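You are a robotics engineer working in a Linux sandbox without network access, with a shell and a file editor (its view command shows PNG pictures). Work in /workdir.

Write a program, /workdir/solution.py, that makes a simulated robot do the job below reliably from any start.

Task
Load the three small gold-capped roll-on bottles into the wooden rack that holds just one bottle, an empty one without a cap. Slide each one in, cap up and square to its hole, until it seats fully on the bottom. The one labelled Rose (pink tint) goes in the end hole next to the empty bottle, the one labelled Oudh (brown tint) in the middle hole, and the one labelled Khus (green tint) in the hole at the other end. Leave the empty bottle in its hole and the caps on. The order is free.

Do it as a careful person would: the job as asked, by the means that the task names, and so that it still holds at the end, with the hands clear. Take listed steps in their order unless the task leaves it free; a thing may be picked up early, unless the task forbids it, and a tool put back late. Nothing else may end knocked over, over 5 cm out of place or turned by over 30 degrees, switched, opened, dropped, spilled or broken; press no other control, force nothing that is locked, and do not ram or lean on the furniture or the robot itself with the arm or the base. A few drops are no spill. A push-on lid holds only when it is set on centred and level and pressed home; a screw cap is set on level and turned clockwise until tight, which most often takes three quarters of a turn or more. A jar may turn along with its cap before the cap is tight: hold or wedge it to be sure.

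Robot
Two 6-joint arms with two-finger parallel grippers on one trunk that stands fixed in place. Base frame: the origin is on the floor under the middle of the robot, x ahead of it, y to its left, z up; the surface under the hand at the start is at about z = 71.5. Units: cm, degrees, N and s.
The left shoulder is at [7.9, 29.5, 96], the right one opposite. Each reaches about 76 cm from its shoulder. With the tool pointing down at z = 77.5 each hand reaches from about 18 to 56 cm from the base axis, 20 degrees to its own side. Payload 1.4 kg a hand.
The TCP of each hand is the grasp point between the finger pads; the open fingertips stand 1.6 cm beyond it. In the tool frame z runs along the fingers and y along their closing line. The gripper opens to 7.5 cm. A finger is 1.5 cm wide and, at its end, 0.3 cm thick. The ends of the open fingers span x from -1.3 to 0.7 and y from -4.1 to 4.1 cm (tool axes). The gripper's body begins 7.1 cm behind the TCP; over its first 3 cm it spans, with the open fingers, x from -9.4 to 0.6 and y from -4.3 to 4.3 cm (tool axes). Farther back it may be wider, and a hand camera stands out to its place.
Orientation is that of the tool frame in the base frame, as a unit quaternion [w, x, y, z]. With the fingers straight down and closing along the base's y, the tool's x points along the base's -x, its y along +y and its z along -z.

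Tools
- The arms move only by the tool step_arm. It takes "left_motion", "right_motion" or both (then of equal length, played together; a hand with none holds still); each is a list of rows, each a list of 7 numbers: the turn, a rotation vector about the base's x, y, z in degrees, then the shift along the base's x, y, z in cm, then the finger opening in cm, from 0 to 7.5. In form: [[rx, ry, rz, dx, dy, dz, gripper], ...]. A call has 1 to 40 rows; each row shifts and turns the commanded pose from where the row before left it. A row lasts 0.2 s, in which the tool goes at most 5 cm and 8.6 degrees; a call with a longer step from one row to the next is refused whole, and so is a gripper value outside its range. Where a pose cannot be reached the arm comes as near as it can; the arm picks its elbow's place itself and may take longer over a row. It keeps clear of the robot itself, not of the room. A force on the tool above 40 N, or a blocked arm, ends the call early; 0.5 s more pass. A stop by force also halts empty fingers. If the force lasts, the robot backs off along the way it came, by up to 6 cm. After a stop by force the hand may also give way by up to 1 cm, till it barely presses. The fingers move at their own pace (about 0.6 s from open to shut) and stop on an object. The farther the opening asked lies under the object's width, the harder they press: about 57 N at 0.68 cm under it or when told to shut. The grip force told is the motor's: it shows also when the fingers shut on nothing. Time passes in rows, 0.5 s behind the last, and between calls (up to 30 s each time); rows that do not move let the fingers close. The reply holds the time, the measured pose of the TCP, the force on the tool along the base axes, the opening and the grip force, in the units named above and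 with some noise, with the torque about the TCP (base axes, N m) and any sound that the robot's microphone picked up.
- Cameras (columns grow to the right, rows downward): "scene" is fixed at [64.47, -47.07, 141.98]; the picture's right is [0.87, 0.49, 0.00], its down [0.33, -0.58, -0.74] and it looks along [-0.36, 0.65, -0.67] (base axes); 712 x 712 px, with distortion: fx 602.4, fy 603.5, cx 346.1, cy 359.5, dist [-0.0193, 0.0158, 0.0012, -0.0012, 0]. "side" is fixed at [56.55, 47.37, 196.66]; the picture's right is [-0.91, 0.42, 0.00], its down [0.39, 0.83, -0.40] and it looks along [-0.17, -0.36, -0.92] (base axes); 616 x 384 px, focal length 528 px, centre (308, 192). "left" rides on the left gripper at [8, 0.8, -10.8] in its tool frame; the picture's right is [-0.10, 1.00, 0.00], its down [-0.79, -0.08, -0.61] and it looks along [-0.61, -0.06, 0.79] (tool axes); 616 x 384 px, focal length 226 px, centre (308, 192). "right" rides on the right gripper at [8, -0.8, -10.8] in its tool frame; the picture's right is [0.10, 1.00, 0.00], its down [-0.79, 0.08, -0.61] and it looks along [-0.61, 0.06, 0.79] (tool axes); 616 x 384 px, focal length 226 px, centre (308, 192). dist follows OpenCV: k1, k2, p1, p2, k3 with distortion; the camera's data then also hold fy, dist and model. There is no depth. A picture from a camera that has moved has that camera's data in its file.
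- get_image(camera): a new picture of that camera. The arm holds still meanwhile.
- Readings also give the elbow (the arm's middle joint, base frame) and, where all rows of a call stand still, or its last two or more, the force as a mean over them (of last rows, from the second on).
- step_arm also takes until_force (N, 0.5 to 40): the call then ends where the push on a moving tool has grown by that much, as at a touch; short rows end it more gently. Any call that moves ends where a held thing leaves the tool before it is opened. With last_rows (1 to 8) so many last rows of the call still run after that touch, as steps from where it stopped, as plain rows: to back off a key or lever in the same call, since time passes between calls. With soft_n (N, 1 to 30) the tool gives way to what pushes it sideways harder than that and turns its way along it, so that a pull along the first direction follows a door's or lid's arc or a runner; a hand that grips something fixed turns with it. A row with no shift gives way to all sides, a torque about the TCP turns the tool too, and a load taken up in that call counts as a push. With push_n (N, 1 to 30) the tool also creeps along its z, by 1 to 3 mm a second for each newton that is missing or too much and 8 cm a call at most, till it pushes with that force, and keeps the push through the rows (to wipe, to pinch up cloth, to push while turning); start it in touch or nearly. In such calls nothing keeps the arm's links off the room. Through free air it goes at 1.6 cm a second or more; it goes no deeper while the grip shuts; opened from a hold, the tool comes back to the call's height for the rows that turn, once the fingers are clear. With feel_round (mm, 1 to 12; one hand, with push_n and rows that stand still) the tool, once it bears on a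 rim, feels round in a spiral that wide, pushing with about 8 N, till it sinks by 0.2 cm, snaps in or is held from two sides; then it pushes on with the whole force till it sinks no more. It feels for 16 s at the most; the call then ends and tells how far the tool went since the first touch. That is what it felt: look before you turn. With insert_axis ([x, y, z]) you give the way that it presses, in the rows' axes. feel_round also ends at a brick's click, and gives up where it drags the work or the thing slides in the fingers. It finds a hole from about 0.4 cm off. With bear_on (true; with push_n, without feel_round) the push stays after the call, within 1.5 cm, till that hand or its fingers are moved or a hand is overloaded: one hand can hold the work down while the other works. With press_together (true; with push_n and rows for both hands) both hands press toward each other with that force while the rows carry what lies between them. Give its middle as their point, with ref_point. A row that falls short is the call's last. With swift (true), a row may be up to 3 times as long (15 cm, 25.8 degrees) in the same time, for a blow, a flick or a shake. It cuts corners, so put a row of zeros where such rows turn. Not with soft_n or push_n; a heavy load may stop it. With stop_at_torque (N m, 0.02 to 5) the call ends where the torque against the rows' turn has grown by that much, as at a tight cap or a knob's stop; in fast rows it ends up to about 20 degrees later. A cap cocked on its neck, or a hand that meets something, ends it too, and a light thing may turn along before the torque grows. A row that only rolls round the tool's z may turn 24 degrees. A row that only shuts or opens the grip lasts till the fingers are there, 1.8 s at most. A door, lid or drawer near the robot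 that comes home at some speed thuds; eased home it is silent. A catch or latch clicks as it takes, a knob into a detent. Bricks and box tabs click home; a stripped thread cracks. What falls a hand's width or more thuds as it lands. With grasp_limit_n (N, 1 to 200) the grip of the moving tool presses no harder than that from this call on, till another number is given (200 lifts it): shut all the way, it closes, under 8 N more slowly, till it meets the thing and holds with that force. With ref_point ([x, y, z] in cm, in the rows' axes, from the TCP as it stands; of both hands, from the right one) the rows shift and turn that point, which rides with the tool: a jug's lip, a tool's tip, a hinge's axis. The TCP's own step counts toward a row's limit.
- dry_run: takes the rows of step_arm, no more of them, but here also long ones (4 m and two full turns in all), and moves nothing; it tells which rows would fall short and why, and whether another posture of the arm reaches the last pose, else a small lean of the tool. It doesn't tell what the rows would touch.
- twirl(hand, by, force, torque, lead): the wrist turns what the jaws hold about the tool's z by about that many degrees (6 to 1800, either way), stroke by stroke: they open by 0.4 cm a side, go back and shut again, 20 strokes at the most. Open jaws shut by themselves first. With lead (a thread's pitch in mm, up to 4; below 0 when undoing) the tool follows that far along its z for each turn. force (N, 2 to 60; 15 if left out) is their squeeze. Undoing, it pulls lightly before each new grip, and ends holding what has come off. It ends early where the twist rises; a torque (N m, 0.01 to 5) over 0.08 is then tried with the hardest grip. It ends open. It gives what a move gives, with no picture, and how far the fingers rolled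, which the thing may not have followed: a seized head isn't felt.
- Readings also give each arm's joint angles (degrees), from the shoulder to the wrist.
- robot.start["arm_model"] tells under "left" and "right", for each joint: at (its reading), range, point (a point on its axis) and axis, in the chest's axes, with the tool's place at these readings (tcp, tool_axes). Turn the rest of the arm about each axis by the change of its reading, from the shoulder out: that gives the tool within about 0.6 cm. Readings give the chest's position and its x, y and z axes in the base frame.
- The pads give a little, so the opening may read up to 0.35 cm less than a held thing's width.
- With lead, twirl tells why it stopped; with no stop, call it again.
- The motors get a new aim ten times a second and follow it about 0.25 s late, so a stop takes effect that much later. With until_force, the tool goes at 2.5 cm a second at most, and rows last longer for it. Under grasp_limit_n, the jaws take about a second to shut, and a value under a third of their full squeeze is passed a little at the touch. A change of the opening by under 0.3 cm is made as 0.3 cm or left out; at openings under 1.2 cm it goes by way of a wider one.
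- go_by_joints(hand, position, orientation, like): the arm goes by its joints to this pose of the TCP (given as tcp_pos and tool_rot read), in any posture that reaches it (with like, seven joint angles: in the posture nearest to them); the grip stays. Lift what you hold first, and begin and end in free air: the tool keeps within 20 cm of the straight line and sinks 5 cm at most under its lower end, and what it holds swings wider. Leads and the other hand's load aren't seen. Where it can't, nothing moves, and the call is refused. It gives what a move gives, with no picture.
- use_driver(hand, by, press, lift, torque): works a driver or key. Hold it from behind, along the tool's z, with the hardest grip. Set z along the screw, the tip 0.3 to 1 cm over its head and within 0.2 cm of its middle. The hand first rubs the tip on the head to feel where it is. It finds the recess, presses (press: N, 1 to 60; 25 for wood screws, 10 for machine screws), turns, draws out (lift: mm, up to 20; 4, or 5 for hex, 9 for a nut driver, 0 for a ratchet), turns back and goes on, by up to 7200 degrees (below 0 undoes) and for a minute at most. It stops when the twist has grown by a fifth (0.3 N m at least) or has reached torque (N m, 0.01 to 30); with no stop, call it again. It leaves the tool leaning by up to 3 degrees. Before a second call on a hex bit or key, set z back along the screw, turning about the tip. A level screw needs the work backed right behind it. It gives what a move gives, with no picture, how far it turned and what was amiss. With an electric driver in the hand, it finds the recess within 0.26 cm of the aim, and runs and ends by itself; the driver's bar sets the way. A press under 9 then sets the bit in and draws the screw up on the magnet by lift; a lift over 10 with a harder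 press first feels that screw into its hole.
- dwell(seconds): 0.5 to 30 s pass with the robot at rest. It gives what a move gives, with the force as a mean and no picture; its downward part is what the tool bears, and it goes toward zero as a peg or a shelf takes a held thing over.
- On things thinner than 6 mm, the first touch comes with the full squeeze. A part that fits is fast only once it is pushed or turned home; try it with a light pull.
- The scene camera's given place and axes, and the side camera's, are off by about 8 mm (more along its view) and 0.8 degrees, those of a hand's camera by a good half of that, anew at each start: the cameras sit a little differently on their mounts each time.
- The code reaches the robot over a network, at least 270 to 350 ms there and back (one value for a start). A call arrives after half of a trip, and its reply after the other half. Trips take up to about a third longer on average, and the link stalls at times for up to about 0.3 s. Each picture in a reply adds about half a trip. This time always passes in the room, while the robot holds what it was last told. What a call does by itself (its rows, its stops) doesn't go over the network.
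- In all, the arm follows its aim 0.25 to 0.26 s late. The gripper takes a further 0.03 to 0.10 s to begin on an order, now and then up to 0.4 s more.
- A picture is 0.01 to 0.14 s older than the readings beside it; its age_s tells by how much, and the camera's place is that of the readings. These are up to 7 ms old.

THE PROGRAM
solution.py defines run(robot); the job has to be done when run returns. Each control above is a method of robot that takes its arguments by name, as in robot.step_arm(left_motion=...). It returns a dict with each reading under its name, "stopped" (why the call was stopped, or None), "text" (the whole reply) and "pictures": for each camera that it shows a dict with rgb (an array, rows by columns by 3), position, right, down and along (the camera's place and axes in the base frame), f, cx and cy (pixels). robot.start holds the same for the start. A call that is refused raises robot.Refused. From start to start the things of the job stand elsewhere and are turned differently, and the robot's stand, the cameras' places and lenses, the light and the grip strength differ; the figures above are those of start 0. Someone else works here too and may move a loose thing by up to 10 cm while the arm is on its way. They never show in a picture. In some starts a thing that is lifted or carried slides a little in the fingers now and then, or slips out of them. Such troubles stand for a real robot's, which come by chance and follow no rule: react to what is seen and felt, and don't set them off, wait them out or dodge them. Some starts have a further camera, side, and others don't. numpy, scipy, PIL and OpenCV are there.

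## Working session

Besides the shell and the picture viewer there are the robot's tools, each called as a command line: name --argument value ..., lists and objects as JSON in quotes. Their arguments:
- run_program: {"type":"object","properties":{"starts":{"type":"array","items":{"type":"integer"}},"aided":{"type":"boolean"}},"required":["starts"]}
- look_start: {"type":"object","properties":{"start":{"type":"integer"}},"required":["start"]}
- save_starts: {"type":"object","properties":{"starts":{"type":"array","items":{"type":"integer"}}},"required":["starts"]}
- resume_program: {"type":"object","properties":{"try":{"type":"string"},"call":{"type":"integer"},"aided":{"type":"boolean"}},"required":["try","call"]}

Start 0 reads:
t: 0.0
left_tcp_pos: [32.69, 22.05, 95.7]
left_tool_rot: [-0.004, -0.002, 1.0, 0.005]
left_contact_force: [-0.8, 0.6, 0.4]
left_torque: [0.0, 0.03, 0.0]
left_grip_width: 7.5
left_grasp_force: 0.1
left_joint angles: [14.5, 11.4, 0.0, 97.3, 71.9, 90.5, 14.8]
left_elbow: [13.0, 28.21, 121.92]
right_tcp_pos: [25.84, -8.06, 101.36]
right_tool_rot: [-0.005, -0.002, 1.0, -0.001]
right_contact_force: [-0.2, -0.6, -0.4]
right_torque: [-0.03, -0.01, 0.02]
right_grip_width: 7.5
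right_grasp_force: 0.1
right_joint angles: [42.0, 13.0, 0.0, 82.5, 85.0, 89.6, 41.8]
right_elbow: [11.89, -24.71, 121.69]
chest position: [-0.02, 0.0, 95.99]
chest axes: [[1.0, 0.0002, 0.0], [-0.0002, 1.0, 0.0], [0.0, 0.0, 1.0]]
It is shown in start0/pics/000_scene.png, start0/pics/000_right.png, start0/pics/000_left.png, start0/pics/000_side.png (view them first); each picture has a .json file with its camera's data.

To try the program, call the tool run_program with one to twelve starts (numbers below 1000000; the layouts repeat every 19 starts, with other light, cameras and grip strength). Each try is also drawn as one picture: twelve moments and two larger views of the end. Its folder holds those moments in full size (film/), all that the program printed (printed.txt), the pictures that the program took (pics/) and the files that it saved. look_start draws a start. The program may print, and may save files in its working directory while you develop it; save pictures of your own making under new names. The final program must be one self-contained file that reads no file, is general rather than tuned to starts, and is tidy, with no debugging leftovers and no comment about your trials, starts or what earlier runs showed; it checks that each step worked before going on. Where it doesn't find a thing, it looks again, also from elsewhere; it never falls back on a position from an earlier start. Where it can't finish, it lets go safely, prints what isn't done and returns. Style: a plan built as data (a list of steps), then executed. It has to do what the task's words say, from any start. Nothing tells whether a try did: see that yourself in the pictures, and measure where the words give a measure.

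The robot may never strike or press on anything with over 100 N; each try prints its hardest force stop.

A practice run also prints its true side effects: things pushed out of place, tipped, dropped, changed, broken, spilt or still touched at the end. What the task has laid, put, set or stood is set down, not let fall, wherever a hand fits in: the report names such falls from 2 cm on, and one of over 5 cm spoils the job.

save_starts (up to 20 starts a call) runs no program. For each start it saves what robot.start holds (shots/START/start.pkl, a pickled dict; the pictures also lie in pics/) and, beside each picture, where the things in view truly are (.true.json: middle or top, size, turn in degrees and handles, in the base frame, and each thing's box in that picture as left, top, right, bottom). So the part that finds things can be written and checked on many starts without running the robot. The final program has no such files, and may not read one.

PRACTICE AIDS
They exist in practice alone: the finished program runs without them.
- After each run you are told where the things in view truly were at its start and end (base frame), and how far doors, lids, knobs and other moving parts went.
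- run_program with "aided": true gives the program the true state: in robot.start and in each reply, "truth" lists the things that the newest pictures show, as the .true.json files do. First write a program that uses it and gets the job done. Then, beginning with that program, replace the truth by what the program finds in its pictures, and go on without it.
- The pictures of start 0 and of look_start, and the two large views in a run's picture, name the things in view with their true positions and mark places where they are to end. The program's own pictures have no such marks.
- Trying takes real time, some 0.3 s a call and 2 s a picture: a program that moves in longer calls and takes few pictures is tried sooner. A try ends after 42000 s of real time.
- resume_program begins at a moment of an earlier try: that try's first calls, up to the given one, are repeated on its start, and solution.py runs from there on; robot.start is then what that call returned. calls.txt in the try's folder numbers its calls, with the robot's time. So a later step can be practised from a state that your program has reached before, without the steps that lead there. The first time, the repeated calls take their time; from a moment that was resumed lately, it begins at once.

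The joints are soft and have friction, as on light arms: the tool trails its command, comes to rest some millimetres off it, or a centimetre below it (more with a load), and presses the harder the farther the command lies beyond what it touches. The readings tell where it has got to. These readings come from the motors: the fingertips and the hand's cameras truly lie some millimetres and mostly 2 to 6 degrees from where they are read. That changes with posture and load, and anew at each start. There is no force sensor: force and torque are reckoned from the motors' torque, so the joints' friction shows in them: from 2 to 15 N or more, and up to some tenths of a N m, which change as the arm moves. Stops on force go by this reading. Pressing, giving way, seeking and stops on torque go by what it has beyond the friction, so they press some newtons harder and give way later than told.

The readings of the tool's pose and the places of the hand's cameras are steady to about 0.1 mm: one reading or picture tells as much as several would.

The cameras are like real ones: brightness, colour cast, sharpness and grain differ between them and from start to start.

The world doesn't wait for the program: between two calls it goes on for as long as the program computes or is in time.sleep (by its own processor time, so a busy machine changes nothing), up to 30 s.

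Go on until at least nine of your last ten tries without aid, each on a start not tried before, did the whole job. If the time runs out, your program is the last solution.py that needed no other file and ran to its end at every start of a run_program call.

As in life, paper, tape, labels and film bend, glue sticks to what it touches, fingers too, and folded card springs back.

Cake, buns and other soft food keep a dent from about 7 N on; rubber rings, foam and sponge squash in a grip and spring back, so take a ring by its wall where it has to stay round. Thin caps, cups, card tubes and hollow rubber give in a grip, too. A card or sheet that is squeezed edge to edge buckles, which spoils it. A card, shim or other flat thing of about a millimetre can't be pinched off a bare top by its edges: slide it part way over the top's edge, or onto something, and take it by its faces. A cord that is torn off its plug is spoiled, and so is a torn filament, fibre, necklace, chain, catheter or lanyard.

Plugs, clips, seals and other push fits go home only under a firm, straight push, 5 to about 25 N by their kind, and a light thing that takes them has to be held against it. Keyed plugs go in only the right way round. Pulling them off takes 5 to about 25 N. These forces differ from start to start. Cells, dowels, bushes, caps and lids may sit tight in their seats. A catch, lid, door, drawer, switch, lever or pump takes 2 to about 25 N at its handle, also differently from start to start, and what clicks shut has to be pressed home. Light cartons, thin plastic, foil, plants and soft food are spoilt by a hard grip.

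```bash
cd /workdir; ls -laR . | head -50; cat start0/pics/*.json; nproc; free -g; python3 -c "import cv2, scipy, numpy; print(cv2.__version__, scipy.__version__, numpy.__version__)"
```

```text
.:
total 16
drwxr-xr-x  4 agent agent 4096 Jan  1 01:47 .
drwxr-xr-x 22 root  root  4096 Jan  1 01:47 ..
drwxr-xr-x  2 agent agent 4096 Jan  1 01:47 pics
drwxr-xr-x  3 agent agent 4096 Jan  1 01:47 start0

./pics:
total 8
drwxr-xr-x 2 agent agent 4096 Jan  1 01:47 .
drwxr-xr-x 4 agent agent 4096 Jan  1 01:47 ..

./start0:
total 12
drwxr-xr-x 3 agent agent 4096 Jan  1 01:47 .
drwxr-xr-x 4 agent agent 4096 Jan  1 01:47 ..
drwxr-xr-x 2 agent agent 4096 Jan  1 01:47 pics

./start0/pics:
total 1904
drwxr-xr-x 2 agent agent   4096 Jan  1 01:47 .
drwxr-xr-x 3 agent agent   4096 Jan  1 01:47 ..
-rw-r--r-- 1 agent agent    196 Jan  1  1970 000_left.json
-rw-r--r-- 1 agent agent 383923 Jan  1  1970 000_left.png
-rw-r--r-- 1 agent agent    197 Jan  1  1970 000_right.json
-rw-r--r-- 1 agent agent 387792 Jan  1  1970 000_right.png
-rw-r--r-- 1 agent agent    273 Jan  1  1970 000_scene.json
-rw-r--r-- 1 agent agent 757680 Jan  1  1970 000_scene.png
-rw-r--r-- 1 agent agent    195 Jan  1  1970 000_side.json
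-rw-r--r-- 1 agent agent 393134 Jan  1  1970 000_side.png
{"position": [24.87, 22.72, 106.55], "right": [0.0932, 0.9956, 0.0092], "down": [0.7926, -0.0799, 0.6045], "along": [0.6026, -0.049, -0.7966], "f": 225.8, "cx": 308.0, "cy": 192.0, "age_s": 0.044}{"position": [17.93, -8.91, 112.16], "right": [-0.1017, 0.9949, -0.0011], "down": [0.7932, 0.0818, 0.6035], "along": [0.6004, 0.0605, -0.7973], "f": 225.8, "cx": 308.0, "cy": 192.0, "age_s": 0.044}{"position": [64.47, -47.07, 141.98], "right": [0.872, 0.4895, 0.0], "down": [0.3273, -0.5831, -0.7435], "along": [-0.364, 0.6483, -0.6687], "f": 602.4, "cx": 346.1, "cy": 359.5, "fy": 603.5, "dist": [-0.0193, 0.0158, 0.0012, -0.0012, 0], "model": "radial", "age_s": 0.038}{"position": [56.55, 47.37, 196.66], "right": [-0.9059, 0.4234, 0.0], "down": [0.3884, 0.831, -0.3982], "along": [-0.1686, -0.3608, -0.9173], "f": 527.5, "cx": 308.0, "cy": 192.0, "age_s": 0.076}2
               total        used        free      shared  buff/cache   available
Mem:               3           0           3           0           0           3
Swap:              0           0           0
4.12.0 1.16.1 2.3.5
```

View /workdir/start0/pics/000_scene.png

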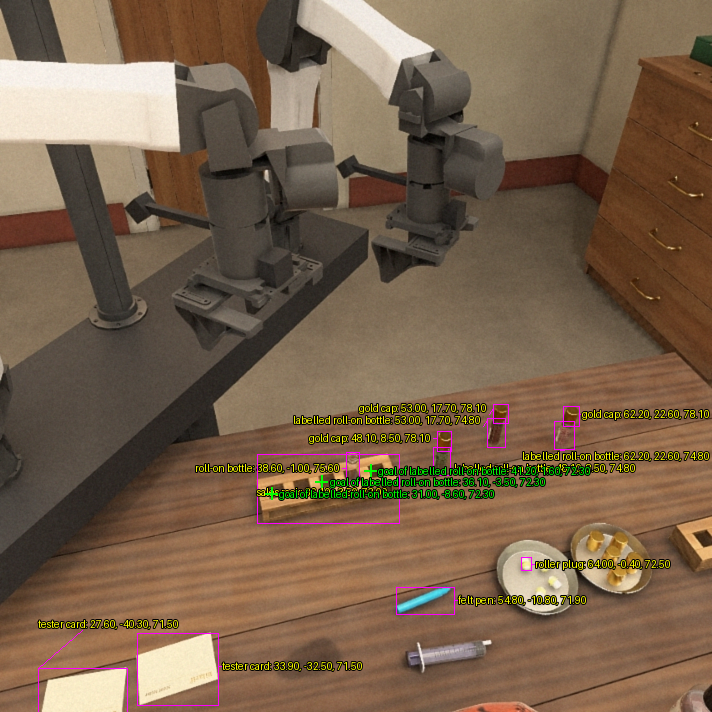

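View /workdir/start0/pics/000_right.png

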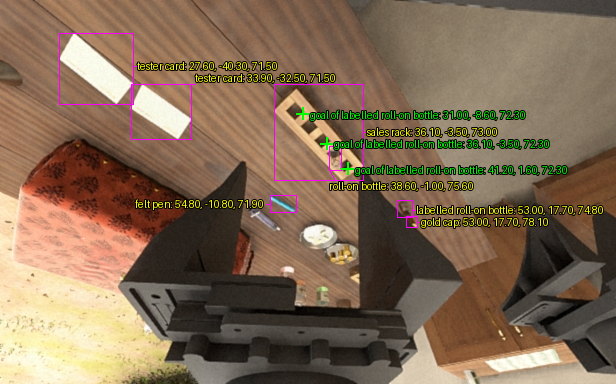

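View /workdir/start0/pics/000_left.png

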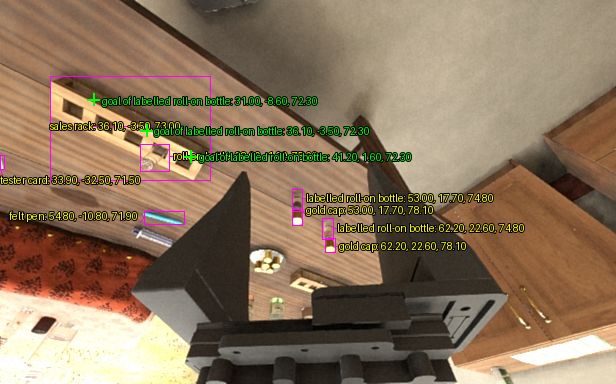

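View /workdir/start0/pics/000_side.png

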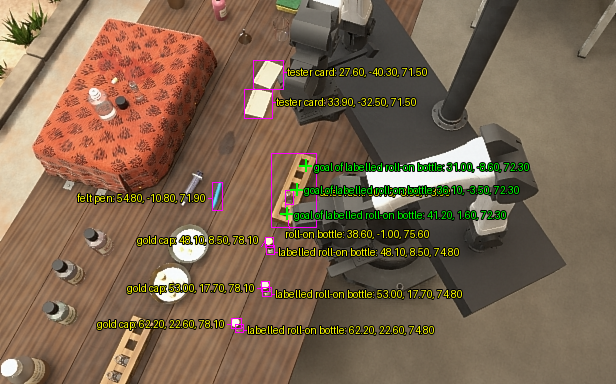

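save_starts --starts '[0,1,2,3,4,5,6,7,8,9,10,11,12,13,14,15,16,17,18]'

```text
shots/0: start.pkl, pics/000_scene.true.json, pics/000_right.true.json, pics/000_left.true.json, pics/000_side.true.json
shots/1: start.pkl, pics/000_scene.true.json, pics/000_right.true.json, pics/000_left.true.json, pics/000_side.true.json
shots/2: start.pkl, pics/000_scene.true.json, pics/000_right.true.json, pics/000_left.true.json, pics/000_side.true.json
shots/3: start.pkl, pics/000_scene.true.json, pics/000_right.true.json, pics/000_left.true.json, pics/000_side.true.json
shots/4: start.pkl, pics/000_scene.true.json, pics/000_right.true.json, pics/000_left.true.json, pics/000_side.true.json
shots/5: start.pkl, pics/000_scene.true.json, pics/000_right.true.json, pics/000_left.true.json, pics/000_side.true.json
shots/6: start.pkl, pics/000_scene.true.json, pics/000_right.true.json, pics/000_left.true.json, pics/000_side.true.json
shots/7: start.pkl, pics/000_scene.true.json, pics/000_right.true.json, pics/000_left.true.json, pics/000_side.true.json
shots/8: start.pkl, pics/000_scene.true.json, pics/000_right.true.json, pics/000_left.true.json, pics/000_side.true.json
shots/9: start.pkl, pics/000_scene.true.json, pics/000_right.true.json, pics/000_left.true.json, pics/000_side.true.json
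shots/10: start.pkl, pics/000_scene.true.json, pics/000_right.true.json, pics/000_left.true.json, pics/000_side.true.json
shots/11: start.pkl, pics/000_scene.true.json, pics/000_right.true.json, pics/000_left.true.json, pics/000_side.true.json
shots/12: start.pkl, pics/000_scene.true.json, pics/000_right.true.json, pics/000_left.true.json, pics/000_side.true.json
shots/13: start.pkl, pics/000_scene.true.json, pics/000_right.true.json, pics/000_left.true.json, pics/000_side.true.json
shots/14: start.pkl, pics/000_scene.true.json, pics/000_right.true.json, pics/000_left.true.json, pics/000_side.true.json
shots/15: start.pkl, pics/000_scene.true.json, pics/000_right.true.json, pics/000_left.true.json, pics/000_side.true.json
shots/16: start.pkl, pics/000_scene.true.json, pics/000_right.true.json, pics/000_left.true.json, pics/000_side.true.json
shots/17: start.pkl, pics/000_scene.true.json, pics/000_right.true.json, pics/000_left.true.json, pics/000_side.true.json
shots/18: start.pkl, pics/000_scene.true.json, pics/000_right.true.json, pics/000_left.true.json, pics/000_side.true.json
```

```bash
cd /workdir; ls shots/0 shots/0/pics; cat shots/0/pics/000_scene.true.json; echo; cat shots/0/pics/000_side.true.json; python3 -c "
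import pickle
s=pickle.load(open('shots/0/start.pkl','rb'))
for k,v in s.items():
    if k=='pictures':
        for c,p in v.items(): print(c,{a:(b if a!='rgb' else b.shape) for a,b in p.items()})
    else: print(k,repr(v))
"
```

```text
shots/0:
pics
start.pkl

shots/0/pics:
000_left.json
000_left.png
000_left.true.json
000_right.json
000_right.png
000_right.true.json
000_scene.json
000_scene.png
000_scene.true.json
000_side.json
000_side.png
000_side.true.json
{"time_s": 0.0, "things": [{"name": "labelled roll-on bottle", "centre": [62.2, 22.6, 74.8], "size": [1.8, 1.8, 6.6], "yaw": -135.0, "tilt": 0, "foot_top_z": [71.5, 78.1], "box": [554, 421, 574, 449]}, {"name": "first sales rack hole", "top": [41.2, 1.6, 72.3], "size": [2.2, 2.2], "yaw": -135.0}, {"name": "labelled roll-on bottle", "centre": [53.0, 17.7, 74.8], "size": [1.8, 1.8, 6.6], "yaw": -135.0, "tilt": 0, "foot_top_z": [71.5, 78.1], "box": [487, 418, 505, 447]}, {"name": "third sales rack hole", "top": [36.1, -3.5, 72.3], "size": [2.2, 2.2], "yaw": -135.0}, {"name": "labelled roll-on bottle", "centre": [48.1, 8.5, 74.8], "size": [1.8, 1.8, 6.6], "yaw": -135.0, "tilt": 0, "foot_top_z": [71.5, 78.1], "box": [433, 447, 450, 475]}, {"name": "fifth sales rack hole", "top": [31.0, -8.6, 72.3], "size": [2.2, 2.2], "yaw": -135.0}, {"name": "roll-on bottle", "centre": [38.6, -1.0, 75.6], "size": [1.8, 1.8, 6.6], "yaw": -135.0, "tilt": 0, "foot_top_z": [72.3, 78.9], "box": [346, 452, 359, 483]}, {"name": "gold cap", "centre": [48.1, 8.5, 78.1], "size": [1.8, 1.8, 2.2], "yaw": -135.0, "tilt": 0, "foot_top_z": [77.0, 79.3], "box": [437, 431, 451, 451]}, {"name": "gold cap", "centre": [53.0, 17.7, 78.1], "size": [1.8, 1.8, 2.2], "yaw": -135.0, "tilt": 0, "foot_top_z": [77.0, 79.3], "box": [493, 404, 508, 423]}, {"name":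 "sales rack", "centre": [36.1, -3.5, 73.0], "size": [19.2, 5.2, 3.1], "yaw": -135.0, "tilt": 0, "foot_top_z": [71.5, 74.6], "box": [257, 454, 399, 523]}, {"name": "gold cap", "centre": [62.2, 22.6, 78.1], "size": [1.8, 1.8, 2.2], "yaw": -135.0, "tilt": 0, "foot_top_z": [77.0, 79.3], "box": [563, 406, 579, 426]}, {"name": "tester card", "centre": [33.9, -32.5, 71.5], "size": [8.5, 5.5, 0.1], "yaw": -131.0, "tilt": 0, "foot_top_z": [71.5, 71.6], "box": [137, 633, 218, 705]}, {"name": "felt pen", "centre": [54.8, -10.8, 71.9], "size": [0.9, 0.8, 7.8], "yaw": -37.0, "tilt": 90, "foot_top_z": [71.4, 72.5], "box": [396, 587, 454, 614]}, {"name": "tester card", "centre": [27.6, -40.3, 71.5], "size": [8.5, 5.5, 0.1], "yaw": -140.0, "tilt": 0, "foot_top_z": [71.5, 71.6], "box": [38, 668, 127, 730]}, {"name": "roller plug", "centre": [64.0, -0.4, 72.5], "size": [1.2, 1.2, 1.6], "yaw": 62.0, "tilt": 80, "foot_top_z": [71.6, 73.4], "box": [521, 557, 531, 570]}]}
{"time_s": 0.0, "things": [{"name": "labelled roll-on bottle", "centre": [62.2, 22.6, 74.8], "size": [1.8, 1.8, 6.6], "yaw": -135.0, "tilt": 0, "foot_top_z": [71.5, 78.1], "box": [235, 324, 243, 332]}, {"name": "first sales rack hole", "top": [41.2, 1.6, 72.3], "size": [2.2, 2.2], "yaw": -135.0}, {"name": "labelled roll-on bottle", "centre": [53.0, 17.7, 74.8], "size": [1.8, 1.8, 6.6], "yaw": -135.0, "tilt": 0, "foot_top_z": [71.5, 78.1], "box": [262, 287, 271, 296]}, {"name": "third sales rack hole", "top": [36.1, -3.5, 72.3], "size": [2.2, 2.2], "yaw": -135.0}, {"name": "labelled roll-on bottle", "centre": [48.1, 8.5, 74.8], "size": [1.8, 1.8, 6.6], "yaw": -135.0, "tilt": 0, "foot_top_z": [71.5, 78.1], "box": [266, 245, 274, 254]}, {"name": "fifth sales rack hole", "top": [31.0, -8.6, 72.3], "size": [2.2, 2.2], "yaw": -135.0},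 {"name": "roll-on bottle", "centre": [38.6, -1.0, 75.6], "size": [1.8, 1.8, 6.6], "yaw": -135.0, "tilt": 0, "foot_top_z": [72.3, 78.9], "box": [285, 190, 293, 204]}, {"name": "gold cap", "centre": [48.1, 8.5, 78.1], "size": [1.8, 1.8, 2.2], "yaw": -135.0, "tilt": 0, "foot_top_z": [77.0, 79.3], "box": [265, 237, 273, 247]}, {"name": "gold cap", "centre": [53.0, 17.7, 78.1], "size": [1.8, 1.8, 2.2], "yaw": -135.0, "tilt": 0, "foot_top_z": [77.0, 79.3], "box": [261, 281, 269, 291]}, {"name": "sales rack", "centre": [36.1, -3.5, 73.0], "size": [19.2, 5.2, 3.1], "yaw": -135.0, "tilt": 0, "foot_top_z": [71.5, 74.6], "box": [271, 153, 316, 227]}, {"name": "gold cap", "centre": [62.2, 22.6, 78.1], "size": [1.8, 1.8, 2.2], "yaw": -135.0, "tilt": 0, "foot_top_z": [77.0, 79.3], "box": [231, 318, 241, 328]}, {"name": "tester card", "centre": [33.9, -32.5, 71.5], "size": [8.5, 5.5, 0.1], "yaw": -131.0, "tilt": 0, "foot_top_z": [71.5, 71.6], "box": [244, 89, 272, 118]}, {"name": "felt pen", "centre": [54.8, -10.8, 71.9], "size": [0.9, 0.8, 7.8], "yaw": -37.0, "tilt": 90, "foot_top_z": [71.4, 72.5], "box": [212, 182, 222, 210]}, {"name": "tester card", "centre": [27.6, -40.3, 71.5], "size": [8.5, 5.5, 0.1], "yaw": -140.0, "tilt": 0, "foot_top_z": [71.5, 71.6], "box": [253, 60, 283, 89]}, {"name": "roller plug", "centre": [64.0, -0.4, 72.5], "size": [1.2, 1.2, 1.6], "yaw": 62.0, "tilt": 80, "foot_top_z": [71.6, 73.4]}]}stopped None
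text 't: 0.0\nleft_tcp_pos: [32.69, 22.05, 95.7]\nleft_tool_rot: [-0.004, -0.002, 1.0, 0.005]\nleft_contact_force: [-0.8, 0.6, 0.4]\nleft_torque: [0.0, 0.03, 0.0]\nleft_grip_width: 7.5\nleft_grasp_force: 0.1\nleft_joint angles: [14.5, 11.4, 0.0, 97.3, 71.9, 90.5, 14.8]\nleft_elbow: [13.0, 28.21, 121.92]\nright_tcp_pos: [25.84, -8.06, 101.36]\nright_tool_rot: [-0.005, -0.002, 1.0, -0.001]\nright_contact_force: [-0.2, -0.6, -0.4]\nright_torque: [-0.03, -0.01, 0.02]\nright_grip_width: 7.5\nright_grasp_force: 0.1\nright_joint angles: [42.0, 13.0, 0.0, 82.5, 85.0, 89.6, 41.8]\nright_elbow: [11.89, -24.71, 121.69]\nchest position: [-0.02, 0.0, 95.99]\nchest axes: [[1.0, 0.0002, 0.0], [-0.0002, 1.0, 0.0], [0.0, 0.0, 1.0]]'
t 0.0
left_tcp_pos [32.69, 22.05, 95.7]
left_tool_rot [-0.004, -0.002, 1.0, 0.005]
left_contact_force [-0.8, 0.6, 0.4]
left_torque [0.0, 0.03, 0.0]
left_grip_width 7.5
left_grasp_force 0.1
left_joint angles [14.5, 11.4, 0.0, 97.3, 71.9, 90.5, 14.8]
left_elbow [13.0, 28.21, 121.92]
right_tcp_pos [25.84, -8.06, 101.36]
right_tool_rot [-0.005, -0.002, 1.0, -0.001]
right_contact_force [-0.2, -0.6, -0.4]
right_torque [-0.03, -0.01, 0.02]
right_grip_width 7.5
right_grasp_force 0.1
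right_joint angles [42.0, 13.0, 0.0, 82.5, 85.0, 89.6, 41.8]
right_elbow [11.89, -24.71, 121.69]
chest position [-0.02, 0.0, 95.99]
chest axes [[1.0, 0.0002, 0.0], [-0.0002, 1.0, 0.0], [0.0, 0.0, 1.0]]
scene {'position': array([ 64.47, -47.07, 141.98]), 'right': array([0.872 , 0.4895, 0.    ]), 'down': array([ 0.3273, -0.5831, -0.7435]), 'along': array([-0.364 ,  0.6483, -0.6687]), 'f': 602.4, 'cx': 346.1, 'cy': 359.5, 'fy': 603.5, 'dist': array([-0.0193,  0.0158,  0.0012, -0.0012,  0.    ]), 'model': 'radial', 'age_s': 0.038, 'rgb': (712, 712, 3)}
right {'position': array([ 17.93,  -8.91, 112.16]), 'right': array([-0.1017,  0.9949, -0.0011]), 'down': array([0.7932, 0.0818, 0.6035]), 'along': array([ 0.6004,  0.0605, -0.7973]), 'f': 225.8, 'cx': 308.0, 'cy': 192.0, 'age_s': 0.044, 'rgb': (384, 616, 3)}
left {'position': array([ 24.87,  22.72, 106.55]), 'right': array([0.0932, 0.9956, 0.0092]), 'down': array([ 0.7926, -0.0799,  0.6045]), 'along': array([ 0.6026, -0.049 , -0.7966]), 'f': 225.8, 'cx': 308.0, 'cy': 192.0, 'age_s': 0.044, 'rgb': (384, 616, 3)}
side {'position': array([ 56.55,  47.37, 196.66]), 'right': array([-0.9059,  0.4234,  0.    ]), 'down': array([ 0.3884,  0.831 , -0.3982]), 'along': array([-0.1686, -0.3608, -0.9173]), 'f': 527.5, 'cx': 308.0, 'cy': 192.0, 'age_s': 0.076, 'rgb': (384, 616, 3)}
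arm_model {'left': {'at': [14.54, 11.44, 0.0, 97.28, 71.93, 90.47, 14.75], 'range': [[-148.0, 173.0], [-88.0, 118.0], [0.0, 0.0], [2.0, 175.0], [-88.0, 88.0], [2.0, 178.0], [-118.0, 118.0]], 'point': [[6.0, 30.0, -4.09], [7.94, 29.5, 0.0], [7.94, 29.5, 0.0], [13.01, 28.18, 25.88], [37.33, 21.87, 23.69], [41.07, 20.9, 16.25], [37.22, 21.93, 12.76]], 'axis': [[0.0, 0.0, -1.0], [0.2511, 0.968, 0.0], [0.0, 0.0, 0.0], [0.2511, 0.968, 0.0], [0.2511, 0.968, 0.0], [0.9679, -0.2511, -0.0115], [0.0091, -0.0107, 0.9999]], 'slides': [False, False, False, False, False, False, False], 'tcp': [32.7, 22.06, -0.3], 'tool_axes': [[-1.0, -0.0037, 0.009], [-0.0036, 0.9999, 0.0108], [-0.0091, 0.0107, -0.9999]]}, 'right': {'at': [42.0, 13.04, 0.0, 82.51, 84.97, 89.65, 41.79], 'range': [[-148.0, 173.0], [-88.0, 118.0], [0.0, 0.0], [2.0, 175.0], [-88.0, 88.0], [2.0, 178.0], [-118.0, 118.0]], 'point': [[6.0, -30.0, -4.09], [7.48, -28.66, 0.0], [7.48, -28.66, 0.0], [11.91, -24.67, 25.72], [30.47, -7.97, 29.32], [33.35, -5.37, 21.88], [30.38, -8.02, 18.39]], 'axis': [[0.0, 0.0, 1.0], [-0.6691, 0.7432, 0.0], [0.0, 0.0, 0.0], [-0.6691, 0.7432, 0.0], [-0.6691, 0.7432, 0.0], [-0.7432, -0.6691, 0.0092], [-0.011, -0.0016, -0.9999]], 'slides': [False, False, False, False, False, False, False], 'tcp': [25.84, -8.06, 5.34], 'tool_axes': [[-0.9999, -0.0036, 0.011], [-0.0036, 1.0, -0.0016], [-0.011, -0.0016, -0.9999]]}}
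```

View /workdir/shots/0/pics/000_scene.png

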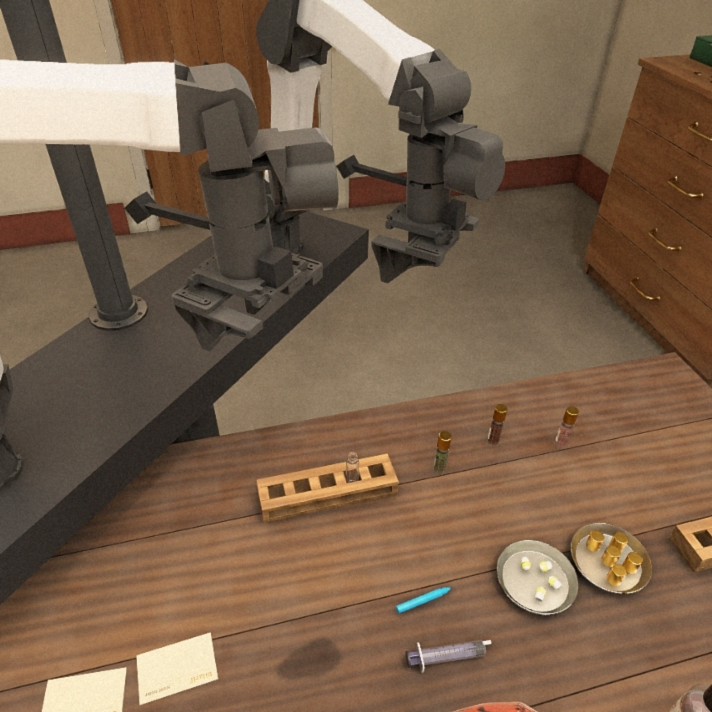

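```bash
cd /workdir; mkdir -p dev; cat > dev/tab.py <<'E'
import json,pickle,glob,numpy as np,sys
for s in range(19):
    st=pickle.load(open(f'shots/{s}/start.pkl','rb'))
    things={}
    for f in glob.glob(f'shots/{s}/pics/*.true.json'):
        for t in json.load(open(f))['things']:
            p=t.get('centre',t.get('top'))
            things[(t['name'],tuple(p))]=t
    print('== start',s,'cams',list(st['pictures']),'L',st['left_tcp_pos'],'R',st['right_tcp_pos'],'chest',st['chest position'], 'scene',st['pictures']['scene']['position'],st['pictures']['scene']['f'],st['pictures']['scene']['rgb'].shape, st['pictures']['left']['f'], st['pictures']['left']['rgb'].shape)
    for k,t in sorted(things.items()):
        if any(w in k[0] for w in('bottle','rack')):
            print('   ',k[0],k[1],t['size'],t['yaw'],t.get('tilt'),t.get('foot_top_z'))
    print('    other:',sorted(set(k[0] for k in things if not any(w in k[0] for w in('bottle','rack')))))
E
python3 dev/tab.py
```

```text
== start 0 cams ['scene', 'right', 'left', 'side'] L [32.69, 22.05, 95.7] R [25.84, -8.06, 101.36] chest [-0.02, 0.0, 95.99] scene [ 64.47 -47.07 141.98] 602.4 (712, 712, 3) 225.8 (384, 616, 3)
    fifth sales rack hole (31.0, -8.6, 72.3) [2.2, 2.2] -135.0 None None
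    first sales rack hole (41.2, 1.6, 72.3) [2.2, 2.2] -135.0 None None
    labelled roll-on bottle (48.1, 8.5, 74.8) [1.8, 1.8, 6.6] -135.0 0 [71.5, 78.1]
    labelled roll-on bottle (53.0, 17.7, 74.8) [1.8, 1.8, 6.6] -135.0 0 [71.5, 78.1]
    labelled roll-on bottle (62.2, 22.6, 74.8) [1.8, 1.8, 6.6] -135.0 0 [71.5, 78.1]
    roll-on bottle (38.6, -1.0, 75.6) [1.8, 1.8, 6.6] -135.0 0 [72.3, 78.9]
    sales rack (36.1, -3.5, 73.0) [19.2, 5.2, 3.1] -135.0 0 [71.5, 74.6]
    third sales rack hole (36.1, -3.5, 72.3) [2.2, 2.2] -135.0 None None
    other: ['felt pen', 'gold cap', 'roller plug', 'tester card']
== start 1 cams ['scene', 'right', 'left', 'side'] L [36.94, 45.69, 93.81] R [33.24, -21.04, 93.73] chest [-0.0, 0.01, 96.01] scene [ 91.69  -9.85 149.05] 842.4 (712, 712, 3) 225.8 (384, 616, 3)
    fifth sales rack hole (34.5, -26.3, 72.3) [2.2, 2.2] -135.0 None None
    first sales rack hole (44.7, -16.1, 72.3) [2.2, 2.2] -135.0 None None
    labelled roll-on bottle (51.6, -9.2, 74.8) [1.8, 1.8, 6.6] -135.0 0 [71.5, 78.1]
    labelled roll-on bottle (56.6, 0.0, 74.8) [1.8, 1.8, 6.6] -135.0 0 [71.5, 78.1]
    labelled roll-on bottle (65.8, 4.9, 74.8) [1.8, 1.8, 6.6] -135.0 0 [71.5, 78.1]
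    roll-on bottle (42.1, -18.7, 75.6) [1.8, 1.8, 6.6] -135.0 0 [72.3, 78.9]
    sales rack (39.6, -21.2, 73.0) [19.2, 5.2, 3.1] -135.0 0 [71.5, 74.6]
    third sales rack hole (39.6, -21.2, 72.3) [2.2, 2.2] -135.0 None None
    other: ['felt pen', 'gold cap', 'roller plug', 'steel plug dish', 'syringe', 'syringe plunger', 'tester card']
== start 2 cams ['scene', 'right', 'left', 'side'] L [26.43, 45.8, 96.12] R [30.83, -12.84, 100.92] chest [0.03, -0.0, 96.0] scene [ 53.87 -49.15 141.43] 580.8 (712, 712, 3) 225.8 (384, 616, 3)
    fifth sales rack hole (23.9, -15.7, 72.3) [2.2, 2.2] -135.0 None None
    first sales rack hole (34.1, -5.5, 72.3) [2.2, 2.2] -135.0 None None
    labelled roll-on bottle (41.0, 1.4, 74.8) [1.8, 1.8, 6.6] -135.0 0 [71.5, 78.1]
    labelled roll-on bottle (46.0, 10.6, 74.8) [1.8, 1.8, 6.6] -135.0 0 [71.5, 78.1]
    labelled roll-on bottle (55.2, 15.6, 74.8) [1.8, 1.8, 6.6] -135.0 0 [71.5, 78.1]
    roll-on bottle (31.5, -8.1, 75.6) [1.8, 1.8, 6.6] -135.0 0 [72.3, 78.9]
    sales rack (29.0, -10.6, 73.0) [19.2, 5.2, 3.1] -135.0 0 [71.5, 74.6]
    third sales rack hole (29.0, -10.6, 72.3) [2.2, 2.2] -135.0 None None
    other: ['felt pen', 'gold cap', 'roller plug', 'steel plug dish', 'syringe', 'syringe plunger', 'tester card']
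== start 3 cams ['scene', 'right', 'left', 'side'] L [28.54, 42.52, 96.41] R [28.63, -17.2, 100.27] chest [0.0, -0.01, 96.0] scene [ 83.5  -32.33 139.83] 682.4 (712, 712, 3) 225.8 (384, 616, 3)
    fifth sales rack hole (31.0, -22.8, 72.3) [2.2, 2.2] -135.0 None None
    first sales rack hole (41.2, -12.6, 72.3) [2.2, 2.2] -135.0 None None
    labelled roll-on bottle (48.1, -5.7, 74.8) [1.8, 1.8, 6.6] -135.0 0 [71.5, 78.1]
    labelled roll-on bottle (53.0, 3.5, 74.8) [1.8, 1.8, 6.6] -135.0 0 [71.5, 78.1]
    labelled roll-on bottle (62.2, 8.5, 74.8) [1.8, 1.8, 6.6] -135.0 0 [71.5, 78.1]
    roll-on bottle (38.6, -15.1, 75.6) [1.8, 1.8, 6.6] -135.0 0 [72.3, 78.9]
    sales rack (36.1, -17.7, 73.0) [19.2, 5.2, 3.1] -135.0 0 [71.5, 74.6]
    third sales rack hole (36.1, -17.7, 72.3) [2.2, 2.2] -135.0 None None
    other: ['felt pen', 'gold cap', 'syringe', 'syringe plunger', 'tester card']
== start 4 cams ['scene', 'right', 'left', 'side'] L [29.21, 42.02, 100.22] R [31.71, -23.44, 102.39] chest [-0.0, -0.0, 96.01] scene [ 71.21  23.13 157.55] 756.9 (712, 712, 3) 225.8 (384, 616, 3)
    fifth sales rack hole (23.9, -22.8, 72.3) [2.2, 2.2] -135.0 None None
    first sales rack hole (34.1, -12.6, 72.3) [2.2, 2.2] -135.0 None None
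    labelled roll-on bottle (41.0, -5.7, 74.8) [1.8, 1.8, 6.6] -135.0 0 [71.5, 78.1]
    labelled roll-on bottle (46.0, 3.5, 74.8) [1.8, 1.8, 6.6] -135.0 0 [71.5, 78.1]
    labelled roll-on bottle (55.2, 8.5, 74.8) [1.8, 1.8, 6.6] -135.0 0 [71.5, 78.1]
    roll-on bottle (31.5, -15.1, 75.6) [1.8, 1.8, 6.6] -135.0 0 [72.3, 78.9]
    roll-on bottle (55.7, -52.4, 87.8) [1.8, 1.8, 6.6] -115.0 0 [84.5, 91.1]
    sales rack (29.0, -17.7, 73.0) [19.2, 5.2, 3.1] -135.0 0 [71.5, 74.6]
    third sales rack hole (29.0, -17.7, 72.3) [2.2, 2.2] -135.0 None None
    other: ['felt pen', 'gold cap', 'roller plug', 'syringe', 'syringe plunger', 'tester card']
== start 5 cams ['scene', 'right', 'left', 'side'] L [30.26, 13.93, 97.5] R [31.32, -11.22, 93.81] chest [-0.02, -0.0, 96.01] scene [ 67.27 -70.07 174.21] 912.1 (712, 712, 3) 225.8 (384, 616, 3)
    fifth sales rack hole (31.0, -15.7, 72.3) [2.2, 2.2] -135.0 None None
    first sales rack hole (41.2, -5.5, 72.3) [2.2, 2.2] -135.0 None None
    labelled roll-on bottle (48.1, 1.4, 74.8) [1.8, 1.8, 6.6] -135.0 0 [71.5, 78.1]
    labelled roll-on bottle (53.0, 10.6, 74.8) [1.8, 1.8, 6.6] -135.0 0 [71.5, 78.1]
    labelled roll-on bottle (62.2, 15.6, 74.8) [1.8, 1.8, 6.6] -135.0 0 [71.5, 78.1]
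    roll-on bottle (38.6, -8.1, 75.6) [1.8, 1.8, 6.6] -135.0 0 [72.3, 78.9]
    sales rack (36.1, -10.6, 73.0) [19.2, 5.2, 3.1] -135.0 0 [71.5, 74.6]
    third sales rack hole (36.1, -10.6, 72.3) [2.2, 2.2] -135.0 None None
    other: ['felt pen', 'gold cap', 'roller plug', 'syringe', 'syringe plunger', 'tester card']
== start 6 cams ['scene', 'right', 'left', 'side'] L [25.31, 47.49, 95.89] R [31.25, -11.39, 97.12] chest [0.01, -0.01, 95.99] scene [ 68.09  48.61 157.98] 832.6 (712, 712, 3) 225.8 (384, 616, 3)
    fifth sales rack hole (34.5, -12.2, 72.3) [2.2, 2.2] -135.0 None None
    first sales rack hole (44.7, -2.0, 72.3) [2.2, 2.2] -135.0 None None
    labelled roll-on bottle (51.6, 4.9, 74.8) [1.8, 1.8, 6.6] -135.0 0 [71.5, 78.1]
    labelled roll-on bottle (56.6, 14.1, 74.8) [1.8, 1.8, 6.6] -135.0 0 [71.5, 78.1]
    labelled roll-on bottle (65.8, 19.1, 74.8) [1.8, 1.8, 6.6] -135.0 0 [71.5, 78.1]
    roll-on bottle (42.1, -4.5, 75.6) [1.8, 1.8, 6.6] -135.0 0 [72.3, 78.9]
    sales rack (39.6, -7.1, 73.0) [19.2, 5.2, 3.1] -135.0 0 [71.5, 74.6]
    third sales rack hole (39.6, -7.1, 72.3) [2.2, 2.2] -135.0 None None
    other: ['felt pen', 'gold cap', 'roller plug', 'syringe', 'syringe plunger', 'tester card']
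== start 7 cams ['scene', 'right', 'left', 'side'] L [36.61, 22.78, 96.0] R [35.98, -15.95, 93.79] chest [-0.0, 0.01, 96.01] scene [ 98.38  10.62 148.9 ] 762.2 (712, 712, 3) 225.8 (384, 616, 3)
    fifth sales rack hole (41.6, -12.2, 72.3) [2.2, 2.2] -135.0 None None
    first sales rack hole (51.8, -2.0, 72.3) [2.2, 2.2] -135.0 None None
    labelled roll-on bottle (58.7, 4.9, 74.8) [1.8, 1.8, 6.6] -135.0 0 [71.5, 78.1]
    labelled roll-on bottle (63.6, 14.1, 74.8) [1.8, 1.8, 6.6] -135.0 0 [71.5, 78.1]
    labelled roll-on bottle (72.8, 19.1, 74.8) [1.8, 1.8, 6.6] -135.0 0 [71.5, 78.1]
    roll-on bottle (49.2, -4.5, 75.6) [1.8, 1.8, 6.6] -135.0 0 [72.3, 78.9]
    sales rack (46.7, -7.1, 73.0) [19.2, 5.2, 3.1] -135.0 0 [71.5, 74.6]
    third sales rack hole (46.7, -7.1, 72.3) [2.2, 2.2] -135.0 None None
    other: ['felt pen', 'gold cap', 'syringe', 'syringe plunger', 'tester card']
== start 8 cams ['scene', 'right', 'left', 'side'] L [32.22, 22.65, 100.94] R [26.24, -7.18, 97.15] chest [0.0, -0.01, 95.99] scene [102.53  -3.47 130.75] 869.6 (712, 712, 3) 225.8 (384, 616, 3)
    fifth sales rack hole (31.0, -8.6, 72.3) [2.2, 2.2] -135.0 None None
    first sales rack hole (41.2, 1.6, 72.3) [2.2, 2.2] -135.0 None None
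    labelled roll-on bottle (48.1, 8.5, 74.8) [1.8, 1.8, 6.6] -135.0 0 [71.5, 78.1]
    labelled roll-on bottle (53.0, 17.7, 74.8) [1.8, 1.8, 6.6] -135.0 0 [71.5, 78.1]
    labelled roll-on bottle (62.2, 22.6, 74.8) [1.8, 1.8, 6.6] -135.0 0 [71.5, 78.1]
    roll-on bottle (38.6, -1.0, 75.6) [1.8, 1.8, 6.6] -135.0 0 [72.3, 78.9]
    sales rack (36.1, -3.5, 73.0) [19.2, 5.2, 3.1] -135.0 0 [71.5, 74.6]
    third sales rack hole (36.1, -3.5, 72.3) [2.2, 2.2] -135.0 None None
    other: ['felt pen', 'gold cap', 'syringe', 'syringe plunger', 'tester card']
== start 9 cams ['scene', 'right', 'left', 'side'] L [36.96, 45.67, 94.06] R [28.55, -17.11, 101.71] chest [-0.01, -0.0, 96.0] scene [ 46.48 -84.3  169.64] 952.7 (712, 712, 3) 225.8 (384, 616, 3)
    fifth sales rack hole (34.5, -26.3, 72.3) [2.2, 2.2] -135.0 None None
    first sales rack hole (44.7, -16.1, 72.3) [2.2, 2.2] -135.0 None None
    labelled roll-on bottle (51.6, -9.2, 74.8) [1.8, 1.8, 6.6] -135.0 0 [71.5, 78.1]
    labelled roll-on bottle (56.6, 0.0, 74.8) [1.8, 1.8, 6.6] -135.0 0 [71.5, 78.1]
    labelled roll-on bottle (65.8, 4.9, 74.8) [1.8, 1.8, 6.6] -135.0 0 [71.5, 78.1]
    roll-on bottle (42.1, -18.7, 75.6) [1.8, 1.8, 6.6] -135.0 0 [72.3, 78.9]
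    sales rack (39.6, -21.2, 73.0) [19.2, 5.2, 3.1] -135.0 0 [71.5, 74.6]
    third sales rack hole (39.6, -21.2, 72.3) [2.2, 2.2] -135.0 None None
    other: ['felt pen', 'gold cap']
== start 10 cams ['scene', 'right', 'left', 'side'] L [26.6, 46.04, 99.64] R [30.05, -14.13, 101.7] chest [-0.01, -0.02, 96.0] scene [ 69.81 -37.03 140.7 ] 606.3 (712, 712, 3) 225.8 (384, 616, 3)
    fifth sales rack hole (23.9, -15.7, 72.3) [2.2, 2.2] -135.0 None None
    first sales rack hole (34.1, -5.5, 72.3) [2.2, 2.2] -135.0 None None
    labelled roll-on bottle (41.0, 1.4, 74.8) [1.8, 1.8, 6.6] -135.0 0 [71.5, 78.1]
    labelled roll-on bottle (46.0, 10.6, 74.8) [1.8, 1.8, 6.6] -135.0 0 [71.5, 78.1]
    labelled roll-on bottle (55.2, 15.6, 74.8) [1.8, 1.8, 6.6] -135.0 0 [71.5, 78.1]
    roll-on bottle (31.5, -8.1, 75.6) [1.8, 1.8, 6.6] -135.0 0 [72.3, 78.9]
    sales rack (29.0, -10.6, 73.0) [19.2, 5.2, 3.1] -135.0 0 [71.5, 74.6]
    third sales rack hole (29.0, -10.6, 72.3) [2.2, 2.2] -135.0 None None
    other: ['felt pen', 'gold cap', 'roller plug', 'steel plug dish', 'syringe', 'syringe plunger', 'tester card']
== start 11 cams ['scene', 'right', 'left', 'side'] L [32.63, 7.2, 93.82] R [28.95, -16.5, 99.41] chest [-0.0, -0.01, 96.0] scene [ 21.48 -72.6  127.94] 881.0 (712, 712, 3) 225.8 (384, 616, 3)
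    fifth sales rack hole (31.0, -22.8, 72.3) [2.2, 2.2] -135.0 None None
    first sales rack hole (41.2, -12.6, 72.3) [2.2, 2.2] -135.0 None None
    labelled roll-on bottle (48.1, -5.7, 74.8) [1.8, 1.8, 6.6] -135.0 0 [71.5, 78.1]
    labelled roll-on bottle (53.0, 3.5, 74.8) [1.8, 1.8, 6.6] -135.0 0 [71.5, 78.1]
    labelled roll-on bottle (62.2, 8.5, 74.8) [1.8, 1.8, 6.6] -135.0 0 [71.5, 78.1]
    roll-on bottle (38.6, -15.1, 75.6) [1.8, 1.8, 6.6] -135.0 0 [72.3, 78.9]
    sales rack (36.1, -17.7, 73.0) [19.2, 5.2, 3.1] -135.0 0 [71.5, 74.6]
    third sales rack hole (36.1, -17.7, 72.3) [2.2, 2.2] -135.0 None None
    other: ['felt pen', 'gold cap', 'roller plug', 'syringe', 'syringe plunger', 'tester card']
== start 12 cams ['scene', 'right', 'left', 'side'] L [36.75, 46.77, 93.73] R [27.94, -18.27, 100.31] chest [-0.01, -0.01, 95.99] scene [ 59.39  89.04 171.23] 952.7 (712, 712, 3) 225.8 (384, 616, 3)
    fifth sales rack hole (23.9, -22.8, 72.3) [2.2, 2.2] -135.0 None None
    first sales rack hole (34.1, -12.6, 72.3) [2.2, 2.2] -135.0 None None
    labelled roll-on bottle (41.0, -5.7, 74.8) [1.8, 1.8, 6.6] -135.0 0 [71.5, 78.1]
    labelled roll-on bottle (46.0, 3.5, 74.8) [1.8, 1.8, 6.6] -135.0 0 [71.5, 78.1]
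    labelled roll-on bottle (55.2, 8.5, 74.8) [1.8, 1.8, 6.6] -135.0 0 [71.5, 78.1]
    roll-on bottle (31.5, -15.1, 75.6) [1.8, 1.8, 6.6] -135.0 0 [72.3, 78.9]
    sales rack (29.0, -17.7, 73.0) [19.2, 5.2, 3.1] -135.0 0 [71.5, 74.6]
    third sales rack hole (29.0, -17.7, 72.3) [2.2, 2.2] -135.0 None None
    other: ['felt pen', 'gold cap', 'roller plug', 'steel plug dish', 'syringe', 'syringe plunger', 'tester card']
== start 13 cams ['scene', 'right', 'left', 'side'] L [37.38, 19.73, 93.81] R [30.03, -14.27, 102.06] chest [0.03, -0.01, 95.99] scene [ 76.59 -54.48 128.96] 638.3 (712, 712, 3) 225.8 (384, 616, 3)
    fifth sales rack hole (31.0, -15.7, 72.3) [2.2, 2.2] -135.0 None None
    first sales rack hole (41.2, -5.5, 72.3) [2.2, 2.2] -135.0 None None
    labelled roll-on bottle (48.1, 1.4, 74.8) [1.8, 1.8, 6.6] -135.0 0 [71.5, 78.1]
    labelled roll-on bottle (53.0, 10.6, 74.8) [1.8, 1.8, 6.6] -135.0 0 [71.5, 78.1]
    labelled roll-on bottle (62.2, 15.6, 74.8) [1.8, 1.8, 6.6] -135.0 0 [71.5, 78.1]
    roll-on bottle (38.6, -8.1, 75.6) [1.8, 1.8, 6.6] -135.0 0 [72.3, 78.9]
    sales rack (36.1, -10.6, 73.0) [19.2, 5.2, 3.1] -135.0 0 [71.5, 74.6]
    third sales rack hole (36.1, -10.6, 72.3) [2.2, 2.2] -135.0 None None
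    other: ['felt pen', 'gold cap', 'roller plug', 'syringe', 'syringe plunger', 'tester card']
== start 14 cams ['scene', 'right', 'left', 'side'] L [29.42, 15.89, 97.37] R [30.65, -13.05, 97.09] chest [0.01, 0.0, 96.01] scene [ 69.14 -52.1  137.2 ] 608.6 (712, 712, 3) 225.8 (384, 616, 3)
    fifth sales rack hole (34.5, -12.2, 72.3) [2.2, 2.2] -135.0 None None
    first sales rack hole (44.7, -2.0, 72.3) [2.2, 2.2] -135.0 None None
    labelled roll-on bottle (51.6, 5.0, 74.8) [1.8, 1.8, 6.6] -135.0 0 [71.5, 78.1]
    labelled roll-on bottle (56.6, 14.2, 74.8) [1.8, 1.8, 6.6] -135.0 0 [71.5, 78.1]
    labelled roll-on bottle (65.8, 19.1, 74.8) [1.8, 1.8, 6.6] -135.0 0 [71.5, 78.1]
    roll-on bottle (42.1, -4.5, 75.6) [1.8, 1.8, 6.6] -135.0 0 [72.3, 78.9]
    sales rack (39.6, -7.1, 73.0) [19.2, 5.2, 3.1] -135.0 0 [71.5, 74.6]
    third sales rack hole (39.6, -7.1, 72.3) [2.2, 2.2] -135.0 None None
    other: ['felt pen', 'gold cap', 'syringe', 'syringe plunger', 'tester card']
== start 15 cams ['scene', 'right', 'left', 'side'] L [33.76, 20.7, 98.31] R [31.14, -12.0, 96.1] chest [-0.0, -0.0, 95.97] scene [ 59.25 -46.02 149.96] 603.9 (712, 712, 3) 225.8 (384, 616, 3)
    fifth sales rack hole (41.6, -12.2, 72.3) [2.2, 2.2] -135.0 None None
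    first sales rack hole (51.8, -2.0, 72.3) [2.2, 2.2] -135.0 None None
    labelled roll-on bottle (58.7, 5.0, 74.8) [1.8, 1.8, 6.6] -135.0 0 [71.5, 78.1]
    labelled roll-on bottle (63.6, 14.2, 74.8) [1.8, 1.8, 6.6] -135.0 0 [71.5, 78.1]
    labelled roll-on bottle (72.8, 19.1, 74.8) [1.8, 1.8, 6.6] -135.0 0 [71.5, 78.1]
    roll-on bottle (49.2, -4.5, 75.6) [1.8, 1.8, 6.6] -135.0 0 [72.3, 78.9]
    sales rack (46.7, -7.1, 73.0) [19.2, 5.2, 3.1] -135.0 0 [71.5, 74.6]
    third sales rack hole (46.7, -7.1, 72.3) [2.2, 2.2] -135.0 None None
    other: ['felt pen', 'gold cap', 'tester card']
== start 16 cams ['scene', 'right', 'left', 'side'] L [29.72, 15.38, 97.32] R [35.55, -17.12, 93.79] chest [-0.0, 0.01, 95.99] scene [ 44.45 -95.03 153.23] 952.7 (712, 712, 3) 225.8 (384, 616, 3)
    fifth sales rack hole (31.0, -15.7, 72.3) [2.2, 2.2] -135.0 None None
    first sales rack hole (41.2, -5.5, 72.3) [2.2, 2.2] -135.0 None None
    labelled roll-on bottle (48.1, 1.4, 74.8) [1.8, 1.8, 6.6] -135.0 0 [71.5, 78.1]
    labelled roll-on bottle (53.0, 10.6, 74.8) [1.8, 1.8, 6.6] -135.0 0 [71.5, 78.1]
    labelled roll-on bottle (62.2, 15.6, 74.8) [1.8, 1.8, 6.6] -135.0 0 [71.5, 78.1]
    roll-on bottle (38.6, -8.1, 75.6) [1.8, 1.8, 6.6] -135.0 0 [72.3, 78.9]
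    sales rack (36.1, -10.6, 73.0) [19.2, 5.2, 3.1] -135.0 0 [71.5, 74.6]
    third sales rack hole (36.1, -10.6, 72.3) [2.2, 2.2] -135.0 None None
    other: ['felt pen', 'gold cap', 'roller plug', 'syringe', 'syringe plunger', 'tester card']
== start 17 cams ['scene', 'right', 'left', 'side'] L [29.87, 15.0, 97.14] R [30.21, -14.0, 97.34] chest [0.0, -0.0, 95.99] scene [102.85 -12.83 132.93] 837.4 (712, 712, 3) 225.8 (384, 616, 3)
    fifth sales rack hole (34.5, -12.2, 72.3) [2.2, 2.2] -135.0 None None
    first sales rack hole (44.7, -2.0, 72.3) [2.2, 2.2] -135.0 None None
    labelled roll-on bottle (51.6, 5.0, 74.8) [1.8, 1.8, 6.6] -135.0 0 [71.5, 78.1]
    labelled roll-on bottle (56.6, 14.2, 74.8) [1.8, 1.8, 6.6] -135.0 0 [71.5, 78.1]
    labelled roll-on bottle (65.8, 19.1, 74.8) [1.8, 1.8, 6.6] -135.0 0 [71.5, 78.1]
    roll-on bottle (42.1, -4.5, 75.6) [1.8, 1.8, 6.6] -135.0 0 [72.3, 78.9]
    sales rack (39.6, -7.1, 73.0) [19.2, 5.2, 3.1] -135.0 0 [71.5, 74.6]
    third sales rack hole (39.6, -7.1, 72.3) [2.2, 2.2] -135.0 None None
    other: ['felt pen', 'gold cap', 'syringe', 'syringe plunger', 'tester card']
== start 18 cams ['scene', 'right', 'left', 'side'] L [36.26, 15.91, 93.77] R [31.48, -11.2, 95.79] chest [0.01, 0.0, 96.0] scene [ 89.9  -37.76 140.5 ] 624.1 (712, 712, 3) 225.8 (384, 616, 3)
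    fifth sales rack hole (41.6, -12.2, 72.3) [2.2, 2.2] -135.0 None None
    first sales rack hole (51.8, -2.0, 72.3) [2.2, 2.2] -135.0 None None
    labelled roll-on bottle (58.7, 5.0, 74.8) [1.8, 1.8, 6.6] -135.0 0 [71.5, 78.1]
    labelled roll-on bottle (63.6, 14.2, 74.8) [1.8, 1.8, 6.6] -135.0 0 [71.5, 78.1]
    labelled roll-on bottle (72.8, 19.1, 74.8) [1.8, 1.8, 6.6] -135.0 0 [71.5, 78.1]
    roll-on bottle (49.2, -4.5, 75.6) [1.8, 1.8, 6.6] -135.0 0 [72.3, 78.9]
    sales rack (46.7, -7.1, 73.0) [19.2, 5.2, 3.1] -135.0 0 [71.5, 74.6]
    third sales rack hole (46.7, -7.1, 72.3) [2.2, 2.2] -135.0 None None
    other: ['felt pen', 'gold cap', 'tester card']
```

```bash
cd /workdir; python3 -c "
from PIL import Image, ImageDraw
for k in range(4):
    W=Image.new('RGB',(1800,1200))
    for i in range(6):
        s=k*6+i
        if s>18: break
        im=Image.open(f'shots/{s}/pics/000_scene.png').convert('RGB'); im.thumbnail((600,600))
        ImageDraw.Draw(im).text((5,5),str(s),fill=(255,255,0))
        W.paste(im,((i%3)*600,(i//3)*600))
    W.save(f'dev/sheet{k}.png')
"
```

```text
(no output)
```

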